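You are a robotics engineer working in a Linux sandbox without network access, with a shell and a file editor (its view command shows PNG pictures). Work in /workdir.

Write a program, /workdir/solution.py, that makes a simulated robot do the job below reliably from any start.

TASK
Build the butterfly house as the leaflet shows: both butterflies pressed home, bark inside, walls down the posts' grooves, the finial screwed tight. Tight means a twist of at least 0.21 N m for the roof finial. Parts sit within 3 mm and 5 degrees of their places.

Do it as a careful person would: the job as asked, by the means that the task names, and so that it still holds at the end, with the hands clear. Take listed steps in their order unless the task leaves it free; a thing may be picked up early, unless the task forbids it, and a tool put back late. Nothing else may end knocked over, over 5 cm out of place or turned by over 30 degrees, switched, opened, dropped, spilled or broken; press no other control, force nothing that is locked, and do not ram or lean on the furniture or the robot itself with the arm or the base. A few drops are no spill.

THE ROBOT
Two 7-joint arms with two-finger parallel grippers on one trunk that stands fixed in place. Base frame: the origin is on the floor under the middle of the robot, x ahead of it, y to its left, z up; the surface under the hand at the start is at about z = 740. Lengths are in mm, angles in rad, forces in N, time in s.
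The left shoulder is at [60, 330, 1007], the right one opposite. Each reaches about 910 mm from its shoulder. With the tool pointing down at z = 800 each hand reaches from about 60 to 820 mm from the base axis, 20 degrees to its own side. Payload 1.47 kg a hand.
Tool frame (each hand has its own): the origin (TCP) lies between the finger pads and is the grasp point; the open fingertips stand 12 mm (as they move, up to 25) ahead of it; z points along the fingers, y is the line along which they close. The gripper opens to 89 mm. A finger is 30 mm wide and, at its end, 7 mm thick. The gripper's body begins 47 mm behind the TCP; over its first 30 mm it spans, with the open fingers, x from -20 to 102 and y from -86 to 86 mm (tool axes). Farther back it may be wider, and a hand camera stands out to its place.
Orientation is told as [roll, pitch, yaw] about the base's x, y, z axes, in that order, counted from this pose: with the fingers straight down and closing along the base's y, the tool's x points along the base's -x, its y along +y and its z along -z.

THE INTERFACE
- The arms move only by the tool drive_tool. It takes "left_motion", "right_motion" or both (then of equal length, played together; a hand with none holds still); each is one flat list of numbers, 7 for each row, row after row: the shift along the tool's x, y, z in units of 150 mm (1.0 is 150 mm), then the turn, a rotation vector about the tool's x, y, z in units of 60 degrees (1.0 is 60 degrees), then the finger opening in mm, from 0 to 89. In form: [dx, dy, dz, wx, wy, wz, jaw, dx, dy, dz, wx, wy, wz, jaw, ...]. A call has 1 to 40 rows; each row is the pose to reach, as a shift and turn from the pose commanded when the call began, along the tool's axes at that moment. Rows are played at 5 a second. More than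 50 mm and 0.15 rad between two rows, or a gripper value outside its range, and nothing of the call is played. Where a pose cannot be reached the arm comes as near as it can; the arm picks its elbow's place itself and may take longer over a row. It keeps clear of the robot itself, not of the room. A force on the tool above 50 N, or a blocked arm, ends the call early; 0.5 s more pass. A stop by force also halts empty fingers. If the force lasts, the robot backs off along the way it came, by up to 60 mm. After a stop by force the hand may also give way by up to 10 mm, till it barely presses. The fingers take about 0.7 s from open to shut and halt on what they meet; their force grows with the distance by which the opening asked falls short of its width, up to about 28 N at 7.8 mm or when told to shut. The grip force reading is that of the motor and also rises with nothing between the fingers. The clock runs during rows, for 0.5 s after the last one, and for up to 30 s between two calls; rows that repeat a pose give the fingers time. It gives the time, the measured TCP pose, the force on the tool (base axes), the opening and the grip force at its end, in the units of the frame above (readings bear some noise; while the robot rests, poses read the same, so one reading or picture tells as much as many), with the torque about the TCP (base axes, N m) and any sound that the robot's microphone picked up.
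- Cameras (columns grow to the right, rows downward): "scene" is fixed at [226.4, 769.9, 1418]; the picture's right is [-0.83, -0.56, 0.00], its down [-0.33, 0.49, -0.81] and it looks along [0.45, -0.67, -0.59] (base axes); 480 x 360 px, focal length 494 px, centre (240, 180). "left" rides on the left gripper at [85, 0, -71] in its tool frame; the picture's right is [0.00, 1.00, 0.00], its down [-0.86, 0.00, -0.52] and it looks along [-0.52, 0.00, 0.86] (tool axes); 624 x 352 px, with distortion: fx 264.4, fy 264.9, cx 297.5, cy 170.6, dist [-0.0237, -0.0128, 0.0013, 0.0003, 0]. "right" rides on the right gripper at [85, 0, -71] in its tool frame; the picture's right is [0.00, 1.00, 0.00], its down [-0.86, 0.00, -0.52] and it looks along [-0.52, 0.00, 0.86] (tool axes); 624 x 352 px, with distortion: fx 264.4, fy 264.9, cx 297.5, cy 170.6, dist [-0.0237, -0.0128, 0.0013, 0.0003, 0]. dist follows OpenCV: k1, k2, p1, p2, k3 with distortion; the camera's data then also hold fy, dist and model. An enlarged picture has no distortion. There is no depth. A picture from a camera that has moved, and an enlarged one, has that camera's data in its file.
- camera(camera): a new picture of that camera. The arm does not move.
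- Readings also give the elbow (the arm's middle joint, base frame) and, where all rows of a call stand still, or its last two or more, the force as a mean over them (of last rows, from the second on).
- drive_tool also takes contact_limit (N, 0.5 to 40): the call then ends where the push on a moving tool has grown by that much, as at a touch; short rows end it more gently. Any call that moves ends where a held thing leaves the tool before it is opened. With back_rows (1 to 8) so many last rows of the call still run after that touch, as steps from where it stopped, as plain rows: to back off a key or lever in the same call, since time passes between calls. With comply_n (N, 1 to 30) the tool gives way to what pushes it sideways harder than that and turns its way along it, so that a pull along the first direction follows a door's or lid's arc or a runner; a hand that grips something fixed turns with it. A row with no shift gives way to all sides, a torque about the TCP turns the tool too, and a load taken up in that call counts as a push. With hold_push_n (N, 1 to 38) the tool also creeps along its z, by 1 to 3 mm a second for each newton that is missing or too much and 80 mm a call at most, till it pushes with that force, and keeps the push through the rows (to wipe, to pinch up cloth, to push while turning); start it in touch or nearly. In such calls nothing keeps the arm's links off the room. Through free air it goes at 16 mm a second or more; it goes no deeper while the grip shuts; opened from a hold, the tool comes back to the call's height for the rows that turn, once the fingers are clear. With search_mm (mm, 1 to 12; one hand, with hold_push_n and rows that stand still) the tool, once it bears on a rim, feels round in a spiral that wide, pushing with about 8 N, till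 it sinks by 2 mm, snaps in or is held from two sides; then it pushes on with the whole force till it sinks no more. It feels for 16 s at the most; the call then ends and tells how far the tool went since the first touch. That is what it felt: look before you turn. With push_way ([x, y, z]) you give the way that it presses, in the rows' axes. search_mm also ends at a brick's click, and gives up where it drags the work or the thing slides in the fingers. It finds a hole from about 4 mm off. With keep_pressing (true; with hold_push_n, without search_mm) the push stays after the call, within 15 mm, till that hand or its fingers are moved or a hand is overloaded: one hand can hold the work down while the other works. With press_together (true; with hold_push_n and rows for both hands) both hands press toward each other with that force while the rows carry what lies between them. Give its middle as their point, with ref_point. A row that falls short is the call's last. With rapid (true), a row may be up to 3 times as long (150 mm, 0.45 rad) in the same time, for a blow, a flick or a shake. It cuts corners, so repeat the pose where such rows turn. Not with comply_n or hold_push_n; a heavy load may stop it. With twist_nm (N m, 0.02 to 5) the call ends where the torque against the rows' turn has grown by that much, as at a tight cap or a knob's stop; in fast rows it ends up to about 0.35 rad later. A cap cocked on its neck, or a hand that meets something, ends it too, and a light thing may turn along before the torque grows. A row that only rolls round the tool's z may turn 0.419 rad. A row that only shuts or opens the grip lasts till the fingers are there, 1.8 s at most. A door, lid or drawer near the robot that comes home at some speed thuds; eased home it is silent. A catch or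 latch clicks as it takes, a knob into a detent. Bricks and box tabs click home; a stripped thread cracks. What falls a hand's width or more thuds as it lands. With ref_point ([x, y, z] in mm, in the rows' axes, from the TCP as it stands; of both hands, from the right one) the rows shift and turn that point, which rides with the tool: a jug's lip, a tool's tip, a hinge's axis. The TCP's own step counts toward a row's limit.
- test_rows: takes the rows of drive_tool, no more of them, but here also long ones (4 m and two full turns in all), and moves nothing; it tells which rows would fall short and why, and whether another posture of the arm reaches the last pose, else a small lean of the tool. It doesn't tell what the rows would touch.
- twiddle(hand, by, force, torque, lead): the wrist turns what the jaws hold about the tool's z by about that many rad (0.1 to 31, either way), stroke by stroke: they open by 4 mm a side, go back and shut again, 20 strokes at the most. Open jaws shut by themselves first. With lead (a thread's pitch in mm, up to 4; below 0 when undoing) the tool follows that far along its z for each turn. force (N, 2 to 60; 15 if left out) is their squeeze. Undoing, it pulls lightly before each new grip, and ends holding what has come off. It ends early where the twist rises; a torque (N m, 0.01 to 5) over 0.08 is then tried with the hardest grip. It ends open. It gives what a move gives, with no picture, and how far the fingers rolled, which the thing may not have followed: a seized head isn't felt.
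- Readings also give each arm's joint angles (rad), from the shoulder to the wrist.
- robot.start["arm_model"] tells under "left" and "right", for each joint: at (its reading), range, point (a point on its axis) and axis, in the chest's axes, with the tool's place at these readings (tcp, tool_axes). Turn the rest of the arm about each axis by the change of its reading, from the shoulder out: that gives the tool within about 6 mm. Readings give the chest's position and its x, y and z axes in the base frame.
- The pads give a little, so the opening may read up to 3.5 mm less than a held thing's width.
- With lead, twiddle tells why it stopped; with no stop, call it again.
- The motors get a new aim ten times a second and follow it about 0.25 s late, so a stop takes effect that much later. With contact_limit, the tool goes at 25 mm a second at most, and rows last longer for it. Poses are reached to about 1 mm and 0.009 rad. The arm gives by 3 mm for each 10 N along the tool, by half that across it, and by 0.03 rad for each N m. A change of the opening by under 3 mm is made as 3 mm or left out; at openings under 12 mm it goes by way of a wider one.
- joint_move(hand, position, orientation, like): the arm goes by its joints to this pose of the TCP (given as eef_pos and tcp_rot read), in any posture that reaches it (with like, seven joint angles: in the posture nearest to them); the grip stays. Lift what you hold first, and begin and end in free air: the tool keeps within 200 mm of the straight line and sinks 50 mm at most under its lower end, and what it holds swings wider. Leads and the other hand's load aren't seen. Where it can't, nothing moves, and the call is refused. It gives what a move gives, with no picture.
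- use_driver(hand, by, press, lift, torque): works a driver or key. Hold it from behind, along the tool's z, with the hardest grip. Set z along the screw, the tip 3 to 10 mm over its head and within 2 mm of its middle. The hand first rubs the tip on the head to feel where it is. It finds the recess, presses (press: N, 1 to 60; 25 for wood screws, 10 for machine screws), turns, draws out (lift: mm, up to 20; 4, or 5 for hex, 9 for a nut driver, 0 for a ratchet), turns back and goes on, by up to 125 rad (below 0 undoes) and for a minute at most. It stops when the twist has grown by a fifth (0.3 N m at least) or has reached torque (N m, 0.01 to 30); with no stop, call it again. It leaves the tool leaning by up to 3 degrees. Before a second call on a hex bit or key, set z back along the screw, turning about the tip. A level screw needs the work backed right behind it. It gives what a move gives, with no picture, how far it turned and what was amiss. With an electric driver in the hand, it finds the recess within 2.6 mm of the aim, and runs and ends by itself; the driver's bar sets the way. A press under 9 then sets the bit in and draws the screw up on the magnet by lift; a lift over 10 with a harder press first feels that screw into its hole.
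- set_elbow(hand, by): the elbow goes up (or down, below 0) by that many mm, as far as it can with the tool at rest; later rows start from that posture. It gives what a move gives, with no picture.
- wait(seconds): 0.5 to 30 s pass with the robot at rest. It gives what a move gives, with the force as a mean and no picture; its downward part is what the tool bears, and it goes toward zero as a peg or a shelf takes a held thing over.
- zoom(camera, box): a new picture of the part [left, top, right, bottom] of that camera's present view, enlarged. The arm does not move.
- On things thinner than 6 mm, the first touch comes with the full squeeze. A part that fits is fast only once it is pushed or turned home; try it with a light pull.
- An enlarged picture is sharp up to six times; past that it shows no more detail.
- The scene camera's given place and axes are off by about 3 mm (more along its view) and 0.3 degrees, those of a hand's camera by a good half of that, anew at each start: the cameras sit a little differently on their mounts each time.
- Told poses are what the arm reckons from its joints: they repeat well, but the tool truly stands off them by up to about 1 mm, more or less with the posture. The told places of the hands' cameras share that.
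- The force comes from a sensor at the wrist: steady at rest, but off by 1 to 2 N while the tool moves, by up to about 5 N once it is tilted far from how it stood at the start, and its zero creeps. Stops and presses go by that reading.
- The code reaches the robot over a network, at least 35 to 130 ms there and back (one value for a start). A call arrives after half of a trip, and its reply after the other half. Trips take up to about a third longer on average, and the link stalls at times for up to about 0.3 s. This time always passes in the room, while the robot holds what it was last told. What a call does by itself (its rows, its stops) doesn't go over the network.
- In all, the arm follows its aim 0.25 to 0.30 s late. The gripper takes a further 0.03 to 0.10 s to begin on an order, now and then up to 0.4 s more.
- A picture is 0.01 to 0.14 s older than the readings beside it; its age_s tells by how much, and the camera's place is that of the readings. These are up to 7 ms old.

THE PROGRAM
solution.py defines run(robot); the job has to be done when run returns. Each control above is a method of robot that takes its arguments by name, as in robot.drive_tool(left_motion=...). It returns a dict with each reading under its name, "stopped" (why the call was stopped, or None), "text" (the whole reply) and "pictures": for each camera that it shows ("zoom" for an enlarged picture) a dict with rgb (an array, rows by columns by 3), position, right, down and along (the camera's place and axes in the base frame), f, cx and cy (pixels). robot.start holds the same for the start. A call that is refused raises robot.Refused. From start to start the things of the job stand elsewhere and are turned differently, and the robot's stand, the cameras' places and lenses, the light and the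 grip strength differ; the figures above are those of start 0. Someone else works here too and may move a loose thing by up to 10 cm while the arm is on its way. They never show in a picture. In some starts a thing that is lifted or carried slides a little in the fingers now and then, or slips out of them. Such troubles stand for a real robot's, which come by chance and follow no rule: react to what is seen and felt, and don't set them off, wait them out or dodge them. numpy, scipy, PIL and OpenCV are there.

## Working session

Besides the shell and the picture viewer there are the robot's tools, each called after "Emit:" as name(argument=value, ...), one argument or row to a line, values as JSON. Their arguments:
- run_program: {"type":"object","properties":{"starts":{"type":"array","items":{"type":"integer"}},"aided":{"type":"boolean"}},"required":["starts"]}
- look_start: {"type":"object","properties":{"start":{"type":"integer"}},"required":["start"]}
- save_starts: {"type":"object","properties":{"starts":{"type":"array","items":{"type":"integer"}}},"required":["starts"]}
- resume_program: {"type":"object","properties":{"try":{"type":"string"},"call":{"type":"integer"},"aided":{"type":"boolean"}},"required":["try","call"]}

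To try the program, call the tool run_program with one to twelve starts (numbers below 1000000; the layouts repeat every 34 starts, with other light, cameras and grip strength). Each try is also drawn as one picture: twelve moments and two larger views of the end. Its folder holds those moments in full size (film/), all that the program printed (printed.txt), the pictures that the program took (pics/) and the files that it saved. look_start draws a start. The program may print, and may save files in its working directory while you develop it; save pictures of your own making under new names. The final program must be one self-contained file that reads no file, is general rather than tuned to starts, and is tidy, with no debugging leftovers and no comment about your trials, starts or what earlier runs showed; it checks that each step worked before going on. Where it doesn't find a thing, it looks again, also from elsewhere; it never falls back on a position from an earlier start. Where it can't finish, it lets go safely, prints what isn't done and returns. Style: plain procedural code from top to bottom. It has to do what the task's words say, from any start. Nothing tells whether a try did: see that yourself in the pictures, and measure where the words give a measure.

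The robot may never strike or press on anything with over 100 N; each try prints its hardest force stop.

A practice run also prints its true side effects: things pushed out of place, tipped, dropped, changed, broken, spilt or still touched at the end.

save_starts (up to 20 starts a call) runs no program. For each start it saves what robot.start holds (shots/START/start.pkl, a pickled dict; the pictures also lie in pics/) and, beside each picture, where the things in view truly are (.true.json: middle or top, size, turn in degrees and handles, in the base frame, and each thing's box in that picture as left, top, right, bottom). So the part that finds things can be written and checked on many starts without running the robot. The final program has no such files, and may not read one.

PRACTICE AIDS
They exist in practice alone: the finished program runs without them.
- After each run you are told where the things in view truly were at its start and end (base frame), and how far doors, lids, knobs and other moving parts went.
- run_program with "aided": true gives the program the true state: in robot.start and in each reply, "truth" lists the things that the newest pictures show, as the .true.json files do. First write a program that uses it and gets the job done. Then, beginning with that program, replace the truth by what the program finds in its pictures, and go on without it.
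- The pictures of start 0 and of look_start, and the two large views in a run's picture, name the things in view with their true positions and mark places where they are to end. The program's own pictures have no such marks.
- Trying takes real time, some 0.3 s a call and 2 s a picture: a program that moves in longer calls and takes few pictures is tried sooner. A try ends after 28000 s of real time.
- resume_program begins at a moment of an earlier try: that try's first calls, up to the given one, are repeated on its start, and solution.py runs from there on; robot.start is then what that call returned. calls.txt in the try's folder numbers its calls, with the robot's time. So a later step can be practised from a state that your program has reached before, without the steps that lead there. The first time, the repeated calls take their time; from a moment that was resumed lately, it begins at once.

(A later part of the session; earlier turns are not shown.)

```bash
cd /workdir && cat src/e_find.py
```

```text
# ---------------------------------------------------------------- finding things

# Brightness, red less green and green less blue (logarithms, counted from the bench's wood), and their spreads.
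TINTS = {"wood": (-0.08, -0.01, 0, 0.3, 0.03, 0.04), "ivory": (0.1, -0.11, -0.16, 0.35, 0.04, 0.06),
         "slate": (-0.5, -0.22, -0.25, 0.3, 0.04, 0.04), "pink": (-0.45, 0.41, -0.34, 0.3, 0.08, 0.07),
         "teal": (-0.75, -0.75, -0.12, 0.4, 0.2, 0.08), "yellow": (-0.4, 0.1, 0.9, 0.3, 0.08, 0.3),
         "cedar": (-0.35, 0.25, 0.19, 0.25, 0.05, 0.06), "red": (-0.66, 0.87, -0.07, 0.3, 0.16, 0.08),
         "brown": (-1.2, 0.17, 0.05, 0.4, 0.09, 0.07), "copper": (-0.6, 0.52, 0.45, 0.6, 0.17, 0.22),
         "green": (-0.68, -0.7, 0.45, 0.35, 0.25, 0.17), "navy": (-0.8, -0.33, -0.7, 0.45, 0.18, 0.25),
         "black": (-1.4, -0.05, -0.1, 0.45, 0.08, 0.14)}
# How much each tint speaks for a colour that is made up of several.
MIXES = {"orange": dict(copper=1, cedar=1, black=0.5, brown=0.5, navy=-2), "black": dict(black=1, brown=0.7),
         "blue": dict(navy=1, slate=0.5, black=0.5, copper=-2, cedar=-1), "pine": dict(wood=0, ivory=0, cedar=0),
         "copper": dict(copper=1, cedar=0.7, red=0.5, brown=0.3), "brown": dict(brown=1, black=0.3),
         "ivory": dict(ivory=1, wood=-0.1)}
BEARINGS = np.array([(np.sqrt(1 - z * z) * np.cos(2.4 * k), np.sqrt(1 - z * z) * np.sin(2.4 * k), z)
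                     for k, z in enumerate(np.linspace(-0.997, 0.997, 300))])
# Where the hands look from: x, y to the hand's own side, heading and lean.
STATIONS = ((575, 230, 0, 28), (500, 160, 35, 30), (640, 400, -25, 30), (690, 170, 0, 38), (480, 330, -10, 12))


def backdrop(view, known):
    """For each pixel, the depth and the colour of what is known to be there."""
    height, width = view["rgb"].shape[:2]
    grid = np.stack(np.meshgrid(np.arange(0.5, width, 2), np.arange(0.5, height, 2)), -1)
    rays = np.dstack([(grid - view["centre"]) / view["f"], np.ones(grid.shape[:2])]) @ view["from base"][:3, :3]
    x, y, _ = (view["eye"] + rays * (TABLE - view["eye"][2]) / np.minimum(rays[..., 2:], -0.01)).transpose(2, 0, 1)
    depth, colour = np.full(x.shape, 5000.0), np.where((x > 400) & (np.abs(y) < 560), "wood", "ivory").astype(object)
    for solids, T, widen in known + view["blockers"]:
        for piece in solids:
            pixels, ahead = project(view, at(T, piece["points"]))
            (left, top), (right, bottom) = (np.array([pixels.min(0) - 8, pixels.max(0) + 10]) / 2).clip(0, width).astype(int)
            patch = np.s_[top:bottom, left:right]
            if ahead.max() > 1 and rays[patch].size:
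                normals = piece["planes"][:, :3] @ T[:3, :3].T
                rate = rays[patch] @ normals.T + 1e-9
                t = (1.5 - piece["planes"][:, 3] - normals @ (view["eye"] - T[:3, 3])) / rate
                enter, leave = np.where(rate < 0, t, 0).max(-1), np.where(rate > 0, t, 5000).min(-1)
                hit = (enter < leave) & (enter < depth[patch]) & (leave > 15)
                depth[patch][hit], colour[patch][hit] = enter[hit], piece["colour"]
    return (np.repeat(np.repeat(v, 2, 0), 2, 1)[:height, :width] for v in (depth, colour))


def evidence(view, colours, known):
    """For each colour a map that is 1 where the picture shows it unlooked for and -1 where it shows the backdrop."""
    if "shares" not in view:
        log = np.log((view["smooth"] + 10) / (NOW["wood"][view["hand"]] + 10)).astype(np.float32)
        tint = np.stack([log.mean(-1), log[..., 0] - log[..., 1], log[..., 1] - log[..., 2]], -1)
        likely = {name: (1 + (((tint - np.float32(v[:3])) / np.float32(v[3:])) ** 2).sum(-1) / 6) ** -5 / np.prod(v[3:])
                  for name, v in TINTS.items()}
        total = sum(likely.values()) + 0.3
        view["shares"] = {name: value / total for name, value in likely.items()}
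    depth, behind = backdrop(view, known)
    masks = {name: np.zeros(depth.shape, bool) for name in TINTS}
    for colour in set(behind[::2, ::2].ravel()):
        for name, weight in MIXES.get(colour, {colour: 1}).items():
            if name in TINTS and weight >= 0.5:
                masks[name] |= behind == colour
    maps = []
    for colour in colours:
        mix = MIXES.get(colour, {colour: 1})
        maps.append(-0.3 + sum(share * (0.3 + np.where(masks[name], min(0, mix.get(name, -1)), mix.get(name, -0.3)))
                               for name, share in view["shares"].items()))
    return np.pad(np.array(maps), ((0, 0), (1, 1), (1, 1))), np.pad(depth, 1)


def colour_scorer(model, views, known):
    """A function that tells for poses how much of a thing's colour they account for, and how purely; and the pixels
    of its rarest colour, as rays, with the points of the model that have that colour."""
    few = slice(None, None, len(model["skin"]) // 200 + 1)
    skin, normal, area = (model[key][few] for key in ("skin", "normal", "area"))
    colours, index = np.unique(model["colour"][few], return_inverse=True)
    sights = [(view, *evidence(view, colours, known)) for view in views]
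    if "bare" not in model:
        covered = hidden(np.tile(skin, (len(BEARINGS), 1)), np.repeat(BEARINGS * 2000, len(skin), 0), [(model["solids"], np.eye(4), -0.1)])
        model["bare"] = ~covered.reshape(len(BEARINGS), -1) | (BEARINGS @ normal.T < 0.02)

    def score(poses):
        R, place = poses[:, :3, :3], poses[:, None, :3, 3]
        points, total, seen = skin @ R.transpose(0, 2, 1) + place, 0, area.sum() / 50
        for view, maps, depths in sights:
            pixels, depth = project(view, points)
            x, y = np.rint(pixels + 1).clip(0, np.array(depths.shape[::-1]) - 1).astype(int).transpose(2, 0, 1)
            toward = unit((view["eye"] - place) @ R - skin)
            weight = (toward * normal).sum(-1).clip(0) * area * (depth < depths[y, x] + 6) \
                * model["bare"][(toward.mean(1) @ BEARINGS.T).argmax(1)]
            total, seen = total + (maps[index, y, x] * weight).sum(1), seen + weight.sum(1)
        return total / (area.sum() / 4 * len(views)), total / seen

    counts = sum((maps > 0.5).sum((1, 2)) for _, maps, _ in sights) + 1e9 * (np.bincount(index) < 0.1 * len(index))
    key = np.where(counts < 8, np.inf, counts).argmin()
    rays = []
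    for view, maps, _ in sights:
        pixels = np.argwhere(maps[key] > 0.5)[:, ::-1] - 1
        ways = np.c_[(pixels - view["centre"]) / view["f"], np.ones(len(pixels))] @ view["from base"][:3, :3]
        rays.append(np.c_[np.tile(view["eye"], (len(ways), 1)), ways][ways[:, 2] < -0.1])
    return score, np.concatenate(rays), skin[index == key]


def on_rays(rays, heights):
    return rays[:, :3] + rays[:, 3:] * ((heights - rays[:, 2]) / rays[:, 5])[:, None]


def seats_for(thing):
    """The seats of racks and house that a part could be in: each with its base and its pose there."""
    seats = [(rack, T) for rack in things_of(*SEATS) for kinds, T in SEATS[rack["kind"]] if thing["kind"] in kinds]
    seats += [(things_of("floor")[0], T) for step in STEPS for kind, T, _ in step if kind == thing["kind"]]
    return [(base, T) for base, T in seats if base["pose"] is not None
            and all(t is thing or norm((t["seat"] - T)[:3, 3]) > 8 for t in members(base))]


def candidates(thing, model, views, known):
    """Likely poses of a thing, the best first: its score, the pose, and whether it rests flat or in a seat."""
    kind, middle = thing["kind"], model["middle"]
    score, rays, skin = colour_scorer(model, views, known)
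    poses = [base["pose"] @ T @ yawed(yaw) for base, T in seats_for(thing) for yaw in range(0, 360, 20 if kind in BUTTERFLIES else 360)]
    found = [(score(T[None])[0][0] + 0.05, T, True) for T in poses]
    spots = on_rays(rays, TABLE + 25)
    cell, crowd = np.unique(np.rint(spots[:, :2] / model["size"] * 3), axis=0, return_inverse=True, return_counts=True)[1:]
    chance = (spots[:, 0] > 350) * (spots[:, 0] < LEAFLET - 6) * (np.abs(spots[:, 1]) < 850) * np.minimum(1, 25 / crowd[cell.ravel()])
    rests = [resting(kind, *rest)[:3, :3] for rest in RESTS.get(kind, ((0, 0),))]
    classes = [([rest], True) for rest in rests] + [(rests + [np.eye(3)], False)] * (kind not in ("floor", *SEATS))
    corners = model["corners"][::len(model["corners"]) // 100 + 1]
    others = obstacles(thing, *members(thing)) * (kind not in SEATS)
    for turns, flat in classes if chance.any() else ():
        count = 1200 if flat else 3000
        tilt = RNG.normal(size=(count, 3)) * (0.45, 0.2, 0) * (RNG.random((count, 3)) < 0.7) * (not flat)
        R = spin(2, RNG.uniform(-np.pi, np.pi, count)) @ rot(tilt) @ RNG.choice(turns, count)
        height = TABLE - (R[:, 2] @ corners.T).min(1) + 20 * (RNG.random(count) < 0.3) * (not flat)
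        points = np.einsum("nij,nj->ni", R, RNG.choice(skin, count))
        tries = np.tile(np.eye(4), (count, 1, 1))
        tries[:, :3, :3] = R
        tries[:, :3, 3] = on_rays(rays[RNG.choice(len(rays), count, p=chance / chance.sum())], height + points[:, 2]) - points
        scores = score(tries)[0] - 9 * (clearance(placed(tries, np.r_[middle, 0][None]), others, 1.0, -np.inf) < 0)
        for _ in range(4):
            best = tries[scores.argmax()]
            scores[(norm(tries[:, :3, :3] @ middle + tries[:, :3, 3] - at(best, middle)) < 0.3 * model["size"])
                   & ((tries[:, :3, :3] * best[:3, :3]).sum((1, 2)) > 2.4)] = -9
            for shrink in (1, 0.6, 0.35, 0.2) if flat else (1, 0.7, 0.5, 0.35, 0.25, 0.15, 0.1):
                steps = RNG.normal(size=(80, 6)) * shrink * (np.arange(80) > 0)[:, None] \
                    * np.r_[0.08 * model["size"] * np.array([1, 1, not flat]), 0.22 * np.array([not flat, not flat, 1])]
                near = np.tile(best, (80, 1, 1))
                near[:, :3, :3] = rot(steps[:, 3:]) @ best[:3, :3]
                near[:, :3, 3] = at(best, middle) + steps[:, :3] - near[:, :3, :3] @ middle
                near[:, 2, 3] = np.maximum(near[:, 2, 3], TABLE - (near[:, 2, :3] @ corners.T).min(1))
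                rated = score(near)[0]
                best = near[rated.argmax()]
            room = clearance(placed(best, part_balls(kind)), others, 20.0, -np.inf)
            if room > -9 and (flat or room < 12):
                found.append((rated.max() - 0.06 * (not flat), best, flat))
    return sorted(found, key=lambda c: -c[0])


def twins(kind, T):
    """The poses that look nearly the same as this one."""
    poses = [T]
    if kind in ("floor", "bark rack"):
        poses.append(T @ turned(np.eye(4), Z * np.pi, SHAPES[kind]["middle"]))
    if kind == "post rack":
        poses += [T @ pose((x, 0, 0)) for x in (-50, 50)]
    if kind == "post":
        poses += [T @ yawed(yaw) for yaw in (90, 180, 270)]
    if T[2, 2] < 0.8 and kind in ("post", "cup", "side wall", "front wall"):
        poses += [upended(kind, U) for U in poses]
    return poses


def sees(hand, point):
    x, y, z = at(inv(tool(hand) @ CAMERA), point)
    return abs(x) < z and -0.6 * z < y < 0.6 * z and not hidden(point[None], at(tool(hand), CAMERA[:3, 3]), arm_blockers(OTHER[hand]))[0]


def close_views(hand, kind, T):
    """An enlarged view of a thing and, if it is tall, one of its top."""
    corners = SHAPES[kind]["corners"]
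    views = [zoom(hand, at(T, np.r_[corners, corners + 150 * Z * (kind in SEATS)]), 1.15 + 25 / SHAPES[kind]["size"])]
    if kind in ("post", "bark", *WALLS):
        views.append(zoom(hand, at(T, corners[corners[:, 2] > corners[:, 2].max() - 12]), 1.7))
    return views


def loose_errors(model, T, shift):
    """Standard errors for a thing that may lie in any way: each turn moves its skin by about as much as the shift."""
    skin = model["skin"] - model["middle"]
    radii = np.sqrt((skin ** 2).sum(1).mean() - (skin ** 2).mean(0))
    return np.kron(np.eye(2), T[:3, :3]) @ np.diag(np.r_[[shift] * 3, np.minimum(shift / radii, 0.25)])


def level_errors(thing, model, T, shift):
    """Standard errors for a thing that rests flat or in a seat."""
    tilt = 0.25 if thing["kind"] in BIG else 1.5 if T[2, 2] > 0.9 or thing["kind"] not in SMALL else 4
    return doubt(shift, tilt, min(12, 130 * shift / model["size"]), 1.0)


def best_fit(fits):
    """Of rival fits, the one that accounts for most edges."""
    return max(fits, key=lambda fit: (fit["match"] - 0.3) * fit["length"] ** 0.5)


def has_its_colour(thing, T, views, known):
    """Whether a thing's colour is there, more than that of its like."""
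    family = next((kinds for kinds in (WALLS, BUTTERFLIES) if thing["kind"] in kinds), ())
    purity = {kind: colour_scorer(SHAPES[kind], views, known)[0](T[None])[1][0] for kind in {thing["kind"], *family}}
    return purity[thing["kind"]] >= max(0.3 if thing["kind"] == "cup" else -0.1, *purity.values())


def settle_in(thing, T):
    """Notes a thing's pose, and the seat that it is in; unless another thing takes up that room."""
    for base, seat in seats_for(thing):
        off = at(inv(base["pose"] @ seat), alike(thing["kind"], T, base["pose"] @ seat)[:3, 3])
        highest = 125 if thing["kind"] in WALLS and base["kind"] == "floor" else 13
        if norm(off[:2]) < 6 and -7 < off[2] < highest and abs(T[2, 2]) > 0.98:
            return seat_in(thing, base, alike(thing["kind"], T, base["pose"] @ seat) if T[2, 2] < 0 else T)
    if thing["kind"] in SEATS or clearance(placed(T, part_balls(thing["kind"])), obstacles(thing, *members(thing), *things_of("leaflet")), 1.0) > -7:
        seat_in(thing, None, T)


def find(thing, views):
    """Looks for a thing in overviews from where the hands stand, and checks the likely places in enlarged views."""
    kind, model, known = thing["kind"], model_of(thing), blockers(thing, *members(thing))
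    ranked = candidates(thing, model, views, known)
    for _ in range(4):
        if thing["pose"] is not None or not ranked or ranked[0][0] < 0.08:
            return
        T = ranked[0][1]
        middle = at(T, model["middle"])
        hands = sorted((hand for hand in HANDS if sees(hand, middle)), key=lambda hand: -norm(tool(hand)[:3, 3] - middle))
        close = [view for hand in hands for view in close_views(hand, kind, T)[:1 + (hand == hands[-1])]]
        here = [c for c in sorted(candidates(thing, model, close[:len(hands)], known) if close else (), key=lambda c: -c[0])
                if norm(at(c[1], model["middle"]) - middle) < 0.4 * model["size"]]
        here = [c for c in here if c[0] > 0.7 * here[0][0]][:6 if kind in SMALL else 2] + ranked[:1]
        ranked = [c for c in ranked if norm(at(c[1], model["middle"]) - middle) > 0.3 * model["size"]]
        if close:
            fit = best_fit(fit_edges(model, U, level_errors(thing, model, U, shift) if flat else loose_errors(model, U, shift),
                                     close, known, searches=2)
                           for _, T, flat in here for U in twins(kind, T) for shift in (3, 8)[:1 + (kind in BIG)])
            if fit["match"] > (0.5 if kind in BIG else 0.58) and fit["length"] > 150 \
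                    and has_its_colour(thing, fit["pose"], close[:len(hands)], known):
                settle_in(thing, fit["pose"])


def check_stock(rack):
    """Looks at each part that a rack should hold, and at how it is turned."""
    hand = min(HANDS, key=lambda h: norm(at(tool(h), CAMERA[:3, 3]) - rack["pose"][:3, 3]))
    for thing in members(rack):
        kind, known = thing["kind"], blockers(thing)
        views = close_views(hand, kind, thing["pose"])
        fit = best_fit(fit_edges(SHAPES[kind], T, doubt(1.2, 1.5, 1.5, 0.7), views, known, searches=2)
                       for T in twins(kind, thing["pose"]))
        if fit["match"] > 0.45 and has_its_colour(thing, fit["pose"], views[:1], known):
            seat_in(thing, rack, fit["pose"])
        else:
            lose(thing)


def overview(hand):
    """A view of the bench from a hand; the first one also gauges the camera and the light."""
    if hand not in NOW["gauged"] and not load(hand):
        error = mount_error(take_view(hand, (130, 200, 470, 352)))
        if error is not None:
            NOW["mount"][hand] = error
            NOW["gauged"].add(hand)
    view = take_view(hand, (45, 0, 555, 288))
    if hand not in NOW["wood"]:
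        bench = np.array(list(itertools.product(range(430, 850, 10), range(-550, 550, 10), [TABLE])))
        pixels = project(view, bench)[0]
        x, y = pixels[in_picture(view, pixels) & ~hidden(bench, view["eye"], view["blockers"])].astype(int).T
        NOW["wood"][hand] = np.median(view["smooth"][y, x], axis=0)
    return view


def is_fixed(thing):
    return thing["done"] and thing["kind"] in ("finial", *BUTTERFLIES)


def lost():
    return [t for t in NOW["things"] if t["pose"] is None and t["base"] is None and not t["held"]]


def look_for_lost():
    """Checks what is known, then looks over the bench from more and more places until every thing is found."""
    for number, (x, y, heading, lean) in enumerate(STATIONS):
        if number and not lost():
            break
        hands = [hand for hand in HANDS if not load(hand) or number > 1]
        for hand in hands:
            if not load(hand) and NOW["gap"][hand] < 89:
                set_gap(hand, 89)
            rise(hand)
        for hand in sorted(hands, key=lambda h: SIDE[h] * tool(h)[1, 3]) * 2:
            station = leaning((x, SIDE[hand] * y, 1150), SIDE[hand] * heading, lean, 180)
            with contextlib.suppress(Trouble):
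                if load(hand):
                    park(hand)
                elif apart(tool(hand), station)[0] > 10:
                    go_to(hand, station)
        views = [overview(hand) for hand in HANDS]
        for thing in NOW["things"] if number == 0 else ():
            if thing["pose"] is not None and not (thing["held"] or thing["kind"] == "leaflet" or is_fixed(thing)):
                if is_gone(thing, sorted(HANDS, key=lambda hand: norm((tool(hand) - thing["pose"])[:3, 3]))):
                    lose(thing)
        for thing in NOW["things"]:
            if any(thing is t for t in lost()):
                find(thing, views)
                if thing["kind"] in SEATS and thing["pose"] is not None:
                    check_stock(thing)
    return not lost()


# ---------------------------------------------------------------- keeping track of things

def at_rest(thing):
    """A thing's noted pose, made to agree with what it rests on; and whether it rests flat or in a seat."""
    T = thing["pose"]
    if thing["base"]:
        return at_rest(thing["base"])[0] @ thing["seat"], True
    height = at(T, SHAPES[thing["kind"]]["corners"])[:, 2].min() - TABLE
    tilt = np.arccos(T[2, 2].clip(-1, 1)) / DEG
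    if abs(height) < 5 and tilt < 3:
        return yawed(np.arctan2(T[1, 0], T[0, 0]) / DEG, (T[0, 3], T[1, 3], TABLE)), True
    if abs(height) < 4 and any(abs(tilt - rest[0]) < 4 for rest in RESTS.get(thing["kind"], ())):
        return shifted(T, -height * Z), True
    return T, False


def fit_anew(thing, views, shifts):
    """The best fit of a thing near its noted pose, of those that are tried with these standard errors."""
    model, known = model_of(thing), blockers(thing, *members(thing))
    T, flat = at_rest(thing)
    fits = []
    for shift in shifts:
        if not fits or fits[0]["match"] < 0.8:
            errors = level_errors(thing, model, T, shift) if flat else loose_errors(model, T, shift)
            fits.append(fit_edges(model, T, errors, views, known, searches=2))
    return max(fits, key=lambda fit: fit["match"] + 0.03 * (fit is fits[0]))


def refit(thing, views):
    """Notes a thing's pose anew. Tells whether it is there."""
    fit = fit_anew(thing, views, (2, 6))
    if fit["match"] > 0.5:
        seat_in(thing, thing["base"], fit["pose"])
    return fit["match"] > 0.5


def is_gone(thing, hands):
    """Whether a thing has left its noted place, as far as these hands can see. A small shift is just noted."""
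    gone = False
    for hand in hands:
        if sees(hand, at(thing["pose"], SHAPES[thing["kind"]]["skin"].mean(0))):
            fit = fit_anew(thing, close_views(hand, thing["kind"], thing["pose"])[:1], (3,))
            if fit["length"] > 200 and fit["match"] > 0.5:
                if not thing["base"] and apart(fit["pose"], thing["pose"])[0] > 6:
                    set_pose(thing, fit["pose"])
                return False
            gone = gone or fit["length"] > 300 and fit["match"] < (0.3 if thing["base"] else 0.45)
    return gone


def check_ahead(hand, things):
    for thing in things:
        if is_gone(thing, (OTHER[hand], hand)):
            lose(thing)
            raise Trouble(f"the {thing['kind']} is not where it was")
```

```bash
cd /workdir && cat src/f_plan.py
```

```text
# ---------------------------------------------------------------- choosing grasps and places to change grip

# A handle: its centre, the axis along which the jaws close, the width there, and pairs of the tool's lean about that
# axis and how far the fingertips go past the centre. The shallow ones are for a part that lies flat.
HANDLES = {
    "floor": [((0, 0, 218), rot(Z * a * DEG) @ X, 6, ((0, 18), (20, 16), (-20, 16))) for a in (60, 90, 120)],
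    "post": [((0, 0, z), axis, 20, [(side * lean, depth) for lean, depth in leans for side in (-1, 1) if lean or side > 0])
             for axis in (X, Y) for z, leans in ((137, ((0, 16), (22, 14), (45, 12))),
                                                 (128, ((45, -2), (65, 2), (90, 7.5))), (75, ((90, 7.5),)))],
    **dict.fromkeys(WALLS, [((0, 0, 129), X, 80, ((0, 9), (10, 8), (20, 7), (30, 6), (40, 5), (60, 5))),
                            ((0, 0, 129), X, 80, ((90, 1.5), (70, -3), (50, -9))), ((0, 0, 60), X, 80, ((90, 1.5),))]),
    "bark": [((0, 0, 101), X, 40, ((0, 14), (20, 13), (35, 12), (50, 10), (70, 10), (90, 3), (65, -2.7), (45, -8.7))),
             ((10, 0, 104), Y, 10, ((35, 10), (50, 10), (70, 10))), ((0, 0, 62), X, 40, ((90, 3),))],
    "roof": [((0, 0, 60), X, 32, ((0, 11), (20, 6), (35, 2)))],
    "cup": [((0, 0, 22), X, 30, ((0, 7), (20, 2), (45, 2), (70, 4), (90, 10), (110, 4), (135, 2))),
            ((0, 0, 10), X, 30, ((135, 6), (180, 12)))],
    "finial": [((0, 0, 11), X, 28.6, ((0, 8), (70, 7), (90, 8), (110, 7), (130, 3))),
               ((0, 0, 15), X, 28.6, ((30, 5), (45, 2), (60, 4)))],
    **dict.fromkeys(BUTTERFLIES, [((0, 4, 54), X, 47.5, [(lean, 8) for lean in range(-100, 81, 20)]),
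                                  ((0, 0, 33), X, 14, ((-90, 6), (90, 6), (-110, 5))), ((0, 0, 10), X, 13.4, ((-100, 4), (100, 4))),
                                  ((0, 1, 52), Y, 33.5, ((0, 12), (-20, 12), (20, 12), (-80, 6), (80, 6)))]),
}
BACK_OFF = 60
RISE = 35
ANYWHERE = dict(pose=pose((570, 0, TABLE)), place=dict(sunk=0), cost=50)


@functools.cache
def grasps(kind):
    """The ways to hold a part: the tool's pose in the part's frame, the openings, and how awkward that is."""
    found = []
    for centre, axis, width, leans in HANDLES[kind]:
        for (lean, depth), side in itertools.product(leans, (1, -1)):
            if lean == 0 and side < 0 and kind in SYMMETRY:
                continue
            z = rot(axis * lean * DEG) @ -Z
            H = pose(centre + z * (depth - tip_reach(width)), np.c_[np.cross(side * axis, z), side * axis, z])
            foot = at(inv(H @ CAMERA), (0, 0, 0))
            hidden_foot = abs(foot[1]) > 0.6 * foot[2] or unit(at(H, CAMERA[:3, 3]))[2] > np.cos(12 * DEG)
            found.append(dict(tool=H, width=width, open=min(89, round(width) + 14), lean=abs(lean), number=len(found),
                              cost=abs(lean) / 25 + 1.5 * hidden_foot + max(0, -depth) / 4))
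    return found


def held_grasp(thing):
    return dict(thing["grasp"], tool=inv(thing["grip"]))


def spot(kind, T, base, sunk, drops=(0,)):
    """A place for a part: its alike poses, what it sits in and how deep. Drops are heights to let it slide from."""
    turns = np.arange(0, 360, 360 / SYMMETRY.get(kind, 1))
    if len(turns) > 4 and abs(T[2, 2]) < 0.8:
        turns = np.add.outer((0, 180), (0, -12, 12, -24, 24)).ravel() - np.arctan2(T[2, 0], T[2, 1]) / DEG
    poses = [T @ yawed(turn) for turn in turns]
    if kind in ("bark", "back wall") and T[2, 2] < 0.8:
        poses += [upended(kind, U) for U in poses]
    return dict(poses=poses, base=base, sunk=sunk, drops=drops)


def origin(base):
    return base["pose"] if base else np.eye(4)


def present_spot(thing):
    deep = thing["base"] is not None and thing["base"]["kind"] == "floor" and thing["kind"] in ("roof", "finial")
    return spot(thing["kind"], thing["pose"], thing["base"], TABLE + 244 - thing["pose"][2, 3] if deep else 10)


def tool_path(grasp, T, rise):
    """The tool's poses at a part, backed off from it and raised with it."""
    U = T @ grasp["tool"]
    return [U, U @ pose((0, 0, -BACK_OFF)), shifted(U, rise * Z)]


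def room_for(grasp, path, others):
    """The least room that the gripper has along such a path."""
    there, back, raised = path
    opened = np.array([shifted(there, k * (back - there)[:3, 3]) for k in (0, 0.3, 0.6, 1)])
    shut = np.array([shifted(there, k * (raised - there)[:3, 3]) for k in (0, 0.15, 0.5, 1)])
    room = clearance(placed(opened[0], gripper_balls(grasp["open"])), others, 6.0)
    if room > -3:
        room = min(clearance(placed(poses, gripper_balls(gap)), others, 6.0).min()
                   for poses, gap in ((opened, grasp["open"]), (shut, round(grasp["width"]))))
    return room


def foot_of(kind, T):
    corners = SHAPES[kind]["corners"]
    return at(T, corners[corners[:, 2] < 15])


def way_at(thing, place, hand, grasp):
    """The best way for a hand to take or leave a part at a place with a grasp, or None."""
    others, ways = obstacles(thing, *members(thing)), []
    for T in place["poses"]:
        if (T @ grasp["tool"])[2, 2] > 0.2:
            continue
        for drop in place["drops"]:
            path = tool_path(grasp, shifted(T, drop * Z), place["sunk"] + RISE - drop)
            if not within_reach(hand, path):
                break
            room = room_for(grasp, path, others)
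            if room > 0:
                arm = reach(hand, path, others)
                if arm:
                    mouth = foot_of(thing["kind"], shifted(T, (place["sunk"] + 10) * Z))[::3]
                    unseen = hidden(mouth, at(path[2], CAMERA[:3, 3]), blockers(thing)).mean() if place["base"] else 0
                    failures = sum(0.6 + 1.5 * (number == grasp["number"]) for used, number in thing["failed"] if used == hand)
                    ways.append(dict(hand=hand, grasp=grasp, pose=T, seat=inv(origin(place["base"])) @ T, drop=drop,
                                     postures=arm[0], place=place,
                                     cost=arm[1] + grasp["cost"] / 2 + 2 / (room + 1) + drop / 20 + 2 * unseen + failures))
                break
    return cheapest(ways)


def cost(chain):
    return sum(way["cost"] for way in chain)


def cheapest(ways):
    return min(filter(None, ways), key=lambda way: way["cost"], default=None)


def is_free(thing, T, base):
    """Whether a part has room at this pose in a base."""
    others = [t for t in obstacles(thing, base) if t["base"] is not base]
    return clearance(placed(T, part_balls(thing["kind"])), others, 1.0, -np.inf) > 0 \
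        and all(norm((t["pose"] - T)[:3, 3]) > 8 for t in members(base) if t is not thing)


def table_spots(thing, rest, others, count):
    """The roomiest spots on the table for a part that rests in this way."""
    grid = np.array(list(itertools.product(range(470, 760, 25), range(-450, 451, 25), [TABLE])))
    balls = placed(np.array([shifted(rest, point) for point in grid]), part_balls(thing["kind"])[::3])
    room = clearance(balls, others, 75.0, -np.inf)
    merit = room - np.abs(grid[:, 1]) / 20 - np.abs(grid[:, 0] - 560) / 10
    merit[(room < 15) | (balls[..., 0].min(1) < 425)] = -np.inf
    for _ in range(count):
        if np.isfinite(merit.max()):
            best = grid[merit.argmax()]
            merit[norm(grid - best) < 130] = -np.inf
            yield spot(thing["kind"], shifted(rest, best), None, 0)


def standing_places(thing, *reserved):
    """Free seats in the racks and free spots on the table where a part can be stood and taken anew."""
    kind, places = thing["kind"], []
    yaws = range(0, 360, {"post": 90, **dict.fromkeys(BUTTERFLIES, 45)}.get(kind, 360))
    for rack in things_of(*SEATS):
        for kinds, seat in SEATS[rack["kind"]] if rack["pose"] is not None else ():
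            if kind in kinds and is_free(thing, rack["pose"] @ seat, rack):
                places += [spot(kind, rack["pose"] @ seat @ yawed(yaw), rack, 20 - seat[2, 3]) for yaw in yaws]
    if kind in ("cup", "finial", "roof"):
        places += table_spots(thing, np.eye(4), obstacles(thing) + list(reserved), 4)
    return places


def lying_places(thing, *reserved):
    """Free spots on the table where a part can be laid and taken anew."""
    kind, others = thing["kind"], obstacles(thing) + list(reserved)
    rests = [resting(kind, *rest) for rest in RESTS.get(kind, ()) if 0 < rest[0] < 180]
    rests = sorted(rests, key=lambda rest: -rest[2, :3] @ thing["pose"][2, :3])[:1]
    return [place for rest in rests for yaw in range(0, 360, 45) for place in table_spots(thing, yawed(yaw) @ rest, others, 3)]


def will_do(kind, grasp):
    """Whether a grasp serves for a part's last move: the finial is turned, a butterfly pressed."""
    if kind in BUTTERFLIES:
        return grasp["width"] == 33.5 and grasp["lean"] < 30
    return kind != "finial" or grasp["tool"][2, 2] < -np.cos(4 * DEG)


def moves_to(thing, places):
    """All single moves that bring a part to one of these places."""
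    picks = filter(None, (way_at(thing, present_spot(thing), hand, grasp) for hand in HANDS for grasp in grasps(thing["kind"])))
    return [(pick, drop) for pick in picks for place in places
            for drop in [way_at(thing, place, pick["hand"], pick["grasp"])] if drop]


def can_carry(thing, pick, drop):
    """Whether a part and what sits in it have a free way from where they are taken to where they are left."""
    grasp = pick["grasp"]
    parts = [(np.eye(4), thing)] + [(t["seat"], t) for t in members(thing)]
    balls = [placed(inv(grasp["tool"]) @ T, part_balls(t["kind"])) for T, t in parts] + [gripper_balls(grasp["open"], True)]
    return find_way(pick["hand"], pick["postures"][2], drop["postures"][2], np.concatenate(balls),
                    obstacles(thing, *members(thing)), True, 16) is not None


def route(thing, goal, effort):
    """The cheapest way to bring a part to its goal: a list of (way to take, way to leave).

    Effort 0 allows one move, and 1 up to three. With 2, a part that lies awkwardly is just put down anywhere else."""
    kind = thing["kind"]
    places = [present_spot(thing), goal]
    holds = [(hand, grasp) for hand in HANDS for grasp in grasps(kind)] \
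        + ([(thing["held"], held_grasp(thing))] if thing["held"] else [])

    @functools.cache
    def way(place, hold):
        if place == 0 and thing["held"]:
            return dict(cost=0) if hold == len(holds) - 1 else None
        return way_at(thing, places[place], *holds[hold])

    def extended(chains, wanted):
        longer = {}
        for place in range(2, len(places)):
            arrivals = [chain + [way(place, hold)] for hold, chain in chains.items() if way(place, hold)]
            for hold in wanted if arrivals else ():
                if way(place, hold):
                    chain = min(arrivals, key=cost) + [way(place, hold)]
                    longer[hold] = min(longer.get(hold, chain), chain, key=cost)
        return longer

    fresh = range(2 * len(grasps(kind)))
    last = [hold for hold, (hand, grasp) in enumerate(holds)
            if will_do(kind, grasp) and thing["failed"].count((hand, grasp["number"])) < 2 and way(1, hold)]
    first = {hold: [way(0, hold)] for hold in range(len(holds)) if last and way(0, hold)}
    ends = {hold: chain for hold, chain in first.items() if hold in last}
    for more in (standing_places, lying_places) if first and effort == 1 else ():
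        if not ends:
            places += more(thing)
            ends = extended(first, [hold for hold in last if hold in fresh])
    if first and effort == 1 and not ends:
        ends = extended(extended(first, [hold for hold in fresh if hold not in first]), [hold for hold in last if hold in fresh])
    chains = [chain + [way(1, hold)] for hold, chain in ends.items()]
    if effort == 2 and not thing["base"]:
        chains = [chain + [ANYWHERE] for chain in first.values()]
    chain = min(chains, key=cost, default=[])
    return list(zip(chain[::2], chain[1::2]))


def goal_for(seat, floor):
    kind, T, sunk = seat
    return spot(kind, floor["pose"] @ T, floor, sunk, (33, 39, 46, 56) if kind in WALLS else (0,))
```

```bash
cd /workdir && cat src/g_hands.py
```

```text
# ---------------------------------------------------------------- taking and leaving a part

# Where a hand looks from at the rod, as the part that it holds will hide it; along the tool's axes.
PEEKS = {"roof": ((0, 140, 5), (0, -140, 5)), "finial": ((0, 0, -15),)}
ROD_END = list(itertools.product((-25, 25), (-25, 25), (205, 250)))
GIVE = 0.3


def refit_held(thing, views):
    """Fits the pose of a part in the fingers, in which it may have slid or swung. Tells whether it is there."""
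    U, known = tool(thing["held"]), blockers(thing)
    axes, pads = np.kron(np.eye(2), U[:3, :3]), at(U, (0, 0, 12))
    down = U[2, 1] * U[:3, 1] - Z
    best = None
    for wider, slide, swung in ((1, 0, 0), (4, 0, 0), (4, 9, 0), (4, 18, 0), (4, 0, 15), (4, 0, -15), (4, 0, 32), (4, 0, -32)):
        if best is None or best["match"] < (0.65 if swung else 0.8 if slide else 0.9):
            errors = axes @ np.diag([1.5 * wider, 1, 1.5 * wider, 0.7 * DEG, 2 * wider * DEG, 1.5 * DEG])
            T = shifted(turned(U @ thing["grip"], swung * DEG * U[:3, 1], pads), slide * down)
            fit = fit_edges(SHAPES[thing["kind"]], T, errors, views, known, pads, 2)
            best = fit if best is None or fit["match"] > best["match"] + 0.02 and fit["length"] > best["length"] / 2 else best
    if best["match"] > 0.45:
        thing["grip"] = inv(U) @ best["pose"]
    return best["match"] > 0.45


def trim(hand, goal, point):
    """Steers the tool until a point that it carries is where it would be with the tool at this pose."""
    for _ in range(3):
        steer(hand, goal, speed=25, contact_limit=6)
        rest()
        if norm((at(tool(hand), point) - at(goal, point))[:2]) < 0.5:
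            break


def holds(hand, width):
    return abs(float(reading(hand, "finger_gap")) - width) < 3.5


def check_grip(thing):
    if not holds(thing["held"], thing["grasp"]["width"]):
        lose(thing)
        raise Trouble(f"the {thing['kind']} slipped out of the fingers")


def check_base(base, views):
    if not refit(base, views):
        lose(base)
        raise Trouble(f"the {base['kind']} is not where it was")


def look_closely(thing, hand):
    """Notes a part's pose anew, and that of what it sits in, from a hand that is near it."""
    kind, base = thing["kind"], thing["base"]
    views = close_views(hand, kind, thing["pose"])
    if base:
        refit(base, views[:1] + [zoom(hand, at(base["pose"], SHAPES[base["kind"]]["corners"][:8]), 1.1)])
    elif not at_rest(thing)[1] and sees(OTHER[hand], thing["pose"][:3, 3]):
        views = close_views(OTHER[hand], kind, thing["pose"])[:1] + views
    if not refit(thing, views):
        lose(thing)
        raise Trouble(f"the {kind} is not where it was")
    return views


def grip(thing, way, watched):
    """Looks at a part from close by and grips it. Tells whether it was still where the plan had it."""
    hand, grasp, kind = way["hand"], way["grasp"], thing["kind"]
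    park(OTHER[hand], (watched + thing["pose"][:3, 3]) / 2)
    set_gap(hand, grasp["open"])
    travel(hand, way["postures"][1])
    views = look_closely(thing, hand)
    rivals = twins(kind, thing["pose"]) if kind not in BIG else []
    if len(rivals) > 1:
        fits = [fit_edges(SHAPES[kind], T, doubt(1, 1, 1), views, blockers(thing), searches=1) for T in rivals]
        if best_fit(fits)["match"] > fits[0]["match"] + 0.04:
            seat_in(thing, thing["base"], best_fit(fits)["pose"])
            return False
    T = alike(kind, thing["pose"], way["pose"])
    there, back, _ = path = tool_path(grasp, T, way["place"]["sunk"] + RISE)
    distance, angle = apart(back, tool(hand))
    if distance > 15 or angle > 12 or room_for(grasp, path, obstacles(thing, *members(thing))) < -1.2:
        return False
    steer(hand, back, speed=60)
    rest()
    arrived = steer(hand, there, contact_limit=5)
    if arrived or apart(tool(hand), there)[0] < 2.5:
        set_gap(hand, 0)
    if NOW["gap"][hand] or not holds(hand, grasp["width"]):
        set_gap(hand, grasp["open"])
        glide(hand, back)
        thing["failed"] += ((hand, grasp["number"]),)
        raise Trouble(f"the fingers did not get hold of the {kind}")
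    thing.update(held=hand, grip=inv(tool(hand)) @ T, grasp=grasp, base=None)
    return True


def take(thing, way, watched):
    """Grips a part and lifts it clear. Tells whether it was still where the plan had it."""
    if not grip(thing, way, watched):
        return False
    glide(way["hand"], shifted(NOW["aim"][way["hand"]], (way["place"]["sunk"] + RISE) * Z), speed=60)
    check_grip(thing)
    return True


def watch(hand, points):
    """Takes a free hand to where its camera sees these points best, across the other camera's line of sight."""
    middle, known = points.mean(0), blockers(load(OTHER[hand])) + arm_blockers(OTHER[hand])
    across = unit(at(tool(OTHER[hand]), CAMERA[:3, 3]) - middle)

    def merit(T):
        eye = at(T, CAMERA[:3, 3])
        return (1 - hidden(points, eye, known).mean()) * min(1, 1.3 * norm(np.cross(unit(eye - middle), across)))

    stands = [facing((x, SIDE[hand] * y, 1120), middle) for x, y in ((420, 490), (640, 380), (330, 260), (680, 170), (500, 100))]
    now = merit(tool(hand)) * (unit(middle - tool(hand)[:3, 3]) @ (tool(hand) @ CAMERA)[:3, 2] > 0.92)
    for T in sorted(stands, key=merit, reverse=True):
        if now > 0.7 or merit(T) < now + 0.15:
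            break
        if clearance(placed(T, riders(hand)), obstacles() + arm_things(OTHER[hand]), 60.0) > 50:
            with contextlib.suppress(Trouble):
                go_to(hand, T)
                break


def side_view(hand, base, points):
    """A view of a seat from the other hand, its camera's place set right by what the seat is in."""
    view = zoom(hand, points, 1.3)
    fit = fit_edges(model_of(base), base["pose"], doubt(2.5, 0.25, 0.25), [view], blockers(base, *members(base)), points.mean(0), 2)
    if fit["match"] < 0.5 or fit["length"] < 200:
        return []
    from_base = view["from base"] @ fit["pose"] @ inv(base["pose"])
    return [dict(view, eye=inv(from_base)[:3, 3], **{"from base": from_base})]


def line_up(thing, way):
    """Brings a held part right over its seat, by sight. Returns the seat's pose."""
    hand, kind, base, sunk = way["hand"], thing["kind"], way["place"]["base"], way["place"]["sunk"]
    for _ in range(4):
        rest()
        check_grip(thing)
        now = tool(hand) @ thing["grip"]
        foot = foot_of(kind, now)
        joint = np.r_[foot, foot - (20 * Z if not base else (now - base["pose"] @ way["seat"])[2, 3] * Z - (sunk - 5) * Z)]
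        views = [zoom(hand, np.r_[joint, at(now, SHAPES[kind]["corners"])], 1.15)]
        if base:
            if SHAPES[kind]["size"] > 100:
                views.append(zoom(hand, joint, 1.4))
            if kind not in PEEKS:
                check_base(base, views + [zoom(hand, at(base["pose"], SHAPES[base["kind"]]["corners"][:8]), 1.1)])
            watch(OTHER[hand], np.r_[foot, foot + 15 * Z, foot - 9 * Z])
            views += [dict(view, stand=views[0]["stand"]) for view in side_view(OTHER[hand], base, joint)]
        if not refit_held(thing, views):
            raise Trouble(f"the {kind} does not sit in the fingers as it should")
        now = tool(hand) @ thing["grip"]
        T = alike(kind, origin(base) @ way["seat"], now)
        hover = shifted(T, (sunk + 10) * Z)
        distance, angle = apart(hover, now)
        path = tool_path(held_grasp(thing), shifted(T, way["drop"] * Z), sunk + RISE - way["drop"])
        if distance > RISE + 30 or angle > 25 or room_for(held_grasp(thing), path, obstacles()) < -1.5:
            raise Trouble(f"the {kind} has to be brought to its place anew")
        if distance < 4 and angle < 2:
            return T
        steer(hand, hover @ inv(thing["grip"]), speed=25, contact_limit=6)
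        if not base:
            return T
    raise Trouble(f"the {kind} could not be lined up")


def press(hand, force, rows=5):
    """Pushes straight down with a force."""
    play(hand, [NOW["aim"][hand]] * rows, hold_push_n=force, push_way=(-tool(hand)[2, :3]).tolist())


def push_felt(hand):
    rest()
    return reading(hand, "ft_force")[2]


def lower(thing, way, T):
    """Lowers a held part into its seat; where it meets the rim, it tries again a little to the side."""
    hand, sunk, drop = way["hand"], way["place"]["sunk"], way["drop"]
    unloaded = push_felt(hand)

    def move(height, aside, **options):
        return steer(hand, shifted(T, (*aside, height)) @ inv(thing["grip"]), **options)

    def offset():
        return (tool(hand) @ thing["grip"] - T)[:3, 3]

    if not sunk:
        move(-6, (0, 0), speed=10, contact_limit=3)
    else:
        sight, rim = unit((T[:3, 3] - at(tool(hand), CAMERA[:3, 3]))[:2]), sunk
        inside = sunk - (2.5 if thing["kind"] == "finial" else 5)
        for along, across in ((0, 0), (1.2, 0), (-1.2, 0), (0.5, 1.2), (-0.5, -1.2), (2.4, 0), (-2.4, 0)):
            aside = along * sight + across * sight[::-1] * (-1, 1)
            trim(hand, shifted(T, (*aside, rim + 3)) @ inv(thing["grip"]), thing["grip"][:3, 3])
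            move(sunk - 7, aside, speed=6, contact_limit=3)
            check_grip(thing)
            if offset()[2] > inside:
                press(hand, 6)
            if offset()[2] < inside:
                break
            rim = max(sunk, offset()[2])
            move(rim + 3, offset()[:2], speed=25)
        else:
            return False
        if thing["kind"] == "finial":
            return True
        if offset()[2] > drop + 12:
            move(drop + 6, offset()[:2], contact_limit=5)
        move(drop or -1.5, offset()[:2], speed=8, contact_limit=4)
        for _ in range(3):
            if offset()[2] > drop + 3:
                press(hand, 8)
    check_grip(thing)
    push = push_felt(hand) - unloaded
    if push > 4:
        glide(hand, shifted(NOW["aim"][hand], GIVE * (push - 2) * Z))
    return offset()[2] < drop + (40 if drop else 6)


def let_go(thing, base, T):
    """Opens the fingers, draws them back and looks where the part has come to rest."""
    hand, kind = thing["held"], thing["kind"]
    height = (tool(hand) @ thing["grip"] - T)[2, 3]
    set_gap(hand, thing["grasp"]["open"])
    seat_in(thing, base, T)
    glide(hand, NOW["aim"][hand] @ pose((0, 0, -BACK_OFF)), speed=80)
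    if kind in WALLS and base and base["kind"] == "floor":
        views = close_views(hand, kind, T)
        refit(base, views)
        fits = [fit_edges(SHAPES[kind], shifted(thing["pose"], k * height * Z), doubt(0.7, 0.3, 0.5, 5), views, blockers(thing),
                          searches=2) for k in (0, 0.5, 1)]
        fit = max(fits, key=lambda fit: fit["match"] + 0.05 * (fit is fits[0]))
        if fit["match"] < 0.4:
            lose(thing)
            raise Trouble(f"the {kind} is not in its grooves")
        seat_in(thing, base, fit["pose"])
    elif not is_fixed(thing):
        look_closely(thing, hand)


def carry(thing, way):
    """Carries a held part to a place and lowers it. Returns its pose there."""
    hand, kind, base, height = way["hand"], thing["kind"], way["place"]["base"], way["place"]["sunk"] + RISE
    hover = shifted(origin(base) @ way["seat"], height * Z) @ inv(thing["grip"])
    peeks = PEEKS.get(kind) if base else None
    arms = np.concatenate([follow(hand, way["postures"][2:], hover @ pose(peek)) for peek in peeks or [(0, 0, 0)]])
    if not np.isfinite(arms).any():
        raise Trouble(f"the {kind} cannot be brought there as it is held")
    travel(hand, arms[np.nan_to_num(strain(arms) + arms[:, 0] * 0, nan=np.inf, posinf=99).argmin()])
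    if peeks:
        check_base(base, [zoom(hand, at(base["pose"], corners), 1.2) for corners in (model_of(base)["corners"], ROD_END)])
        steer(hand, shifted(base["pose"] @ way["seat"], height * Z) @ inv(thing["grip"]), speed=80)
    T = line_up(thing, way)
    NOW["heard"] = ""
    if not lower(thing, way, T):
        steer(hand, shifted(T, height * Z) @ inv(thing["grip"]), speed=60)
        raise Trouble(f"the {kind} would not go in")
    return T


def put_down(thing):
    """Lowers a held part on to a free spot of the table, however it hangs, and lets go."""
    hand = thing["held"]
    start, others = tool(hand), obstacles() + arm_things(OTHER[hand])
    height = start[2, 3] - lowest(hand) + TABLE + 20
    poses = np.array([pose((x, y, height), start[:3, :3]) for x in range(470, 760, 25) for y in range(-450, 451, 25)])
    balls = placed(poses, riders(hand)[::3])
    merit = clearance(balls, others, 70.0, -np.inf) - norm(poses[:, :3, 3] - start[:3, 3]) / 10 - 99 * (balls[..., 0].min(1) < 380)
    for T in poses[np.argsort(-merit)[:40:4]]:
        with contextlib.suppress(Trouble):
            go_to(hand, T)
            break
    steer(hand, shifted(tool(hand), (TABLE - 25 - lowest(hand)) * Z), speed=15, contact_limit=4)
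    set_gap(hand, thing["grasp"]["open"])
    lose(thing)
    glide(hand, NOW["aim"][hand] @ pose((0, 0, -BACK_OFF)), speed=60)


def push_home(thing, home, top, force):
    """Pushes on a part's top with the shut fingertips, until it snaps in or the force is reached.

    Returns how far the part then stands above its home."""
    finger = dict(tool=pose((0, 0, top + tip_reach(0)), DOWN), width=0, open=0, cost=0, number=None)
    seat, above = inv(thing["pose"]) @ home, max(0, (thing["pose"] - home)[2, 3])
    ways = [way_at(thing, dict(poses=[home @ yawed(turn)], base=None, sunk=above + 10, drops=(0,)), hand, finger)
            for turn in range(0, 360, 30) for hand in HANDS]
    way = min(filter(None, ways), default=None,
              key=lambda way: way["cost"] + norm(way["postures"][2] - reading(way["hand"], "joint angles")))
    if way is None:
        raise Trouble(f"no hand can press on the {thing['kind']}")
    hand, floor = way["hand"], thing["base"]
    seat = inv(floor["pose"]) @ way["pose"] @ finger["tool"]
    park(OTHER[hand], home[:3, 3])
    set_gap(hand, 0)
    travel(hand, way["postures"][2])
    check_base(floor, [zoom(hand, at(floor["pose"], SHAPES["floor"]["corners"][:8]), 1.1)])
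    there = floor["pose"] @ seat
    steer(hand, shifted(there, (above + 12) * Z), contact_limit=5)
    unloaded, NOW["heard"] = push_felt(hand), ""
    steer(hand, shifted(there, -4 * Z), speed=12, contact_limit=3)
    for _ in range(24):
        snapped = "snap" in NOW["heard"]
        if push_felt(hand) - unloaded > force - 5:
            break
        glide(hand, shifted(NOW["aim"][hand], -2 * Z))
        if snapped:
            break
    above = (tool(hand) - there)[2, 3]
    steer(hand, shifted(there, (max(0, above) + BACK_OFF) * Z), speed=80)
    return above
```

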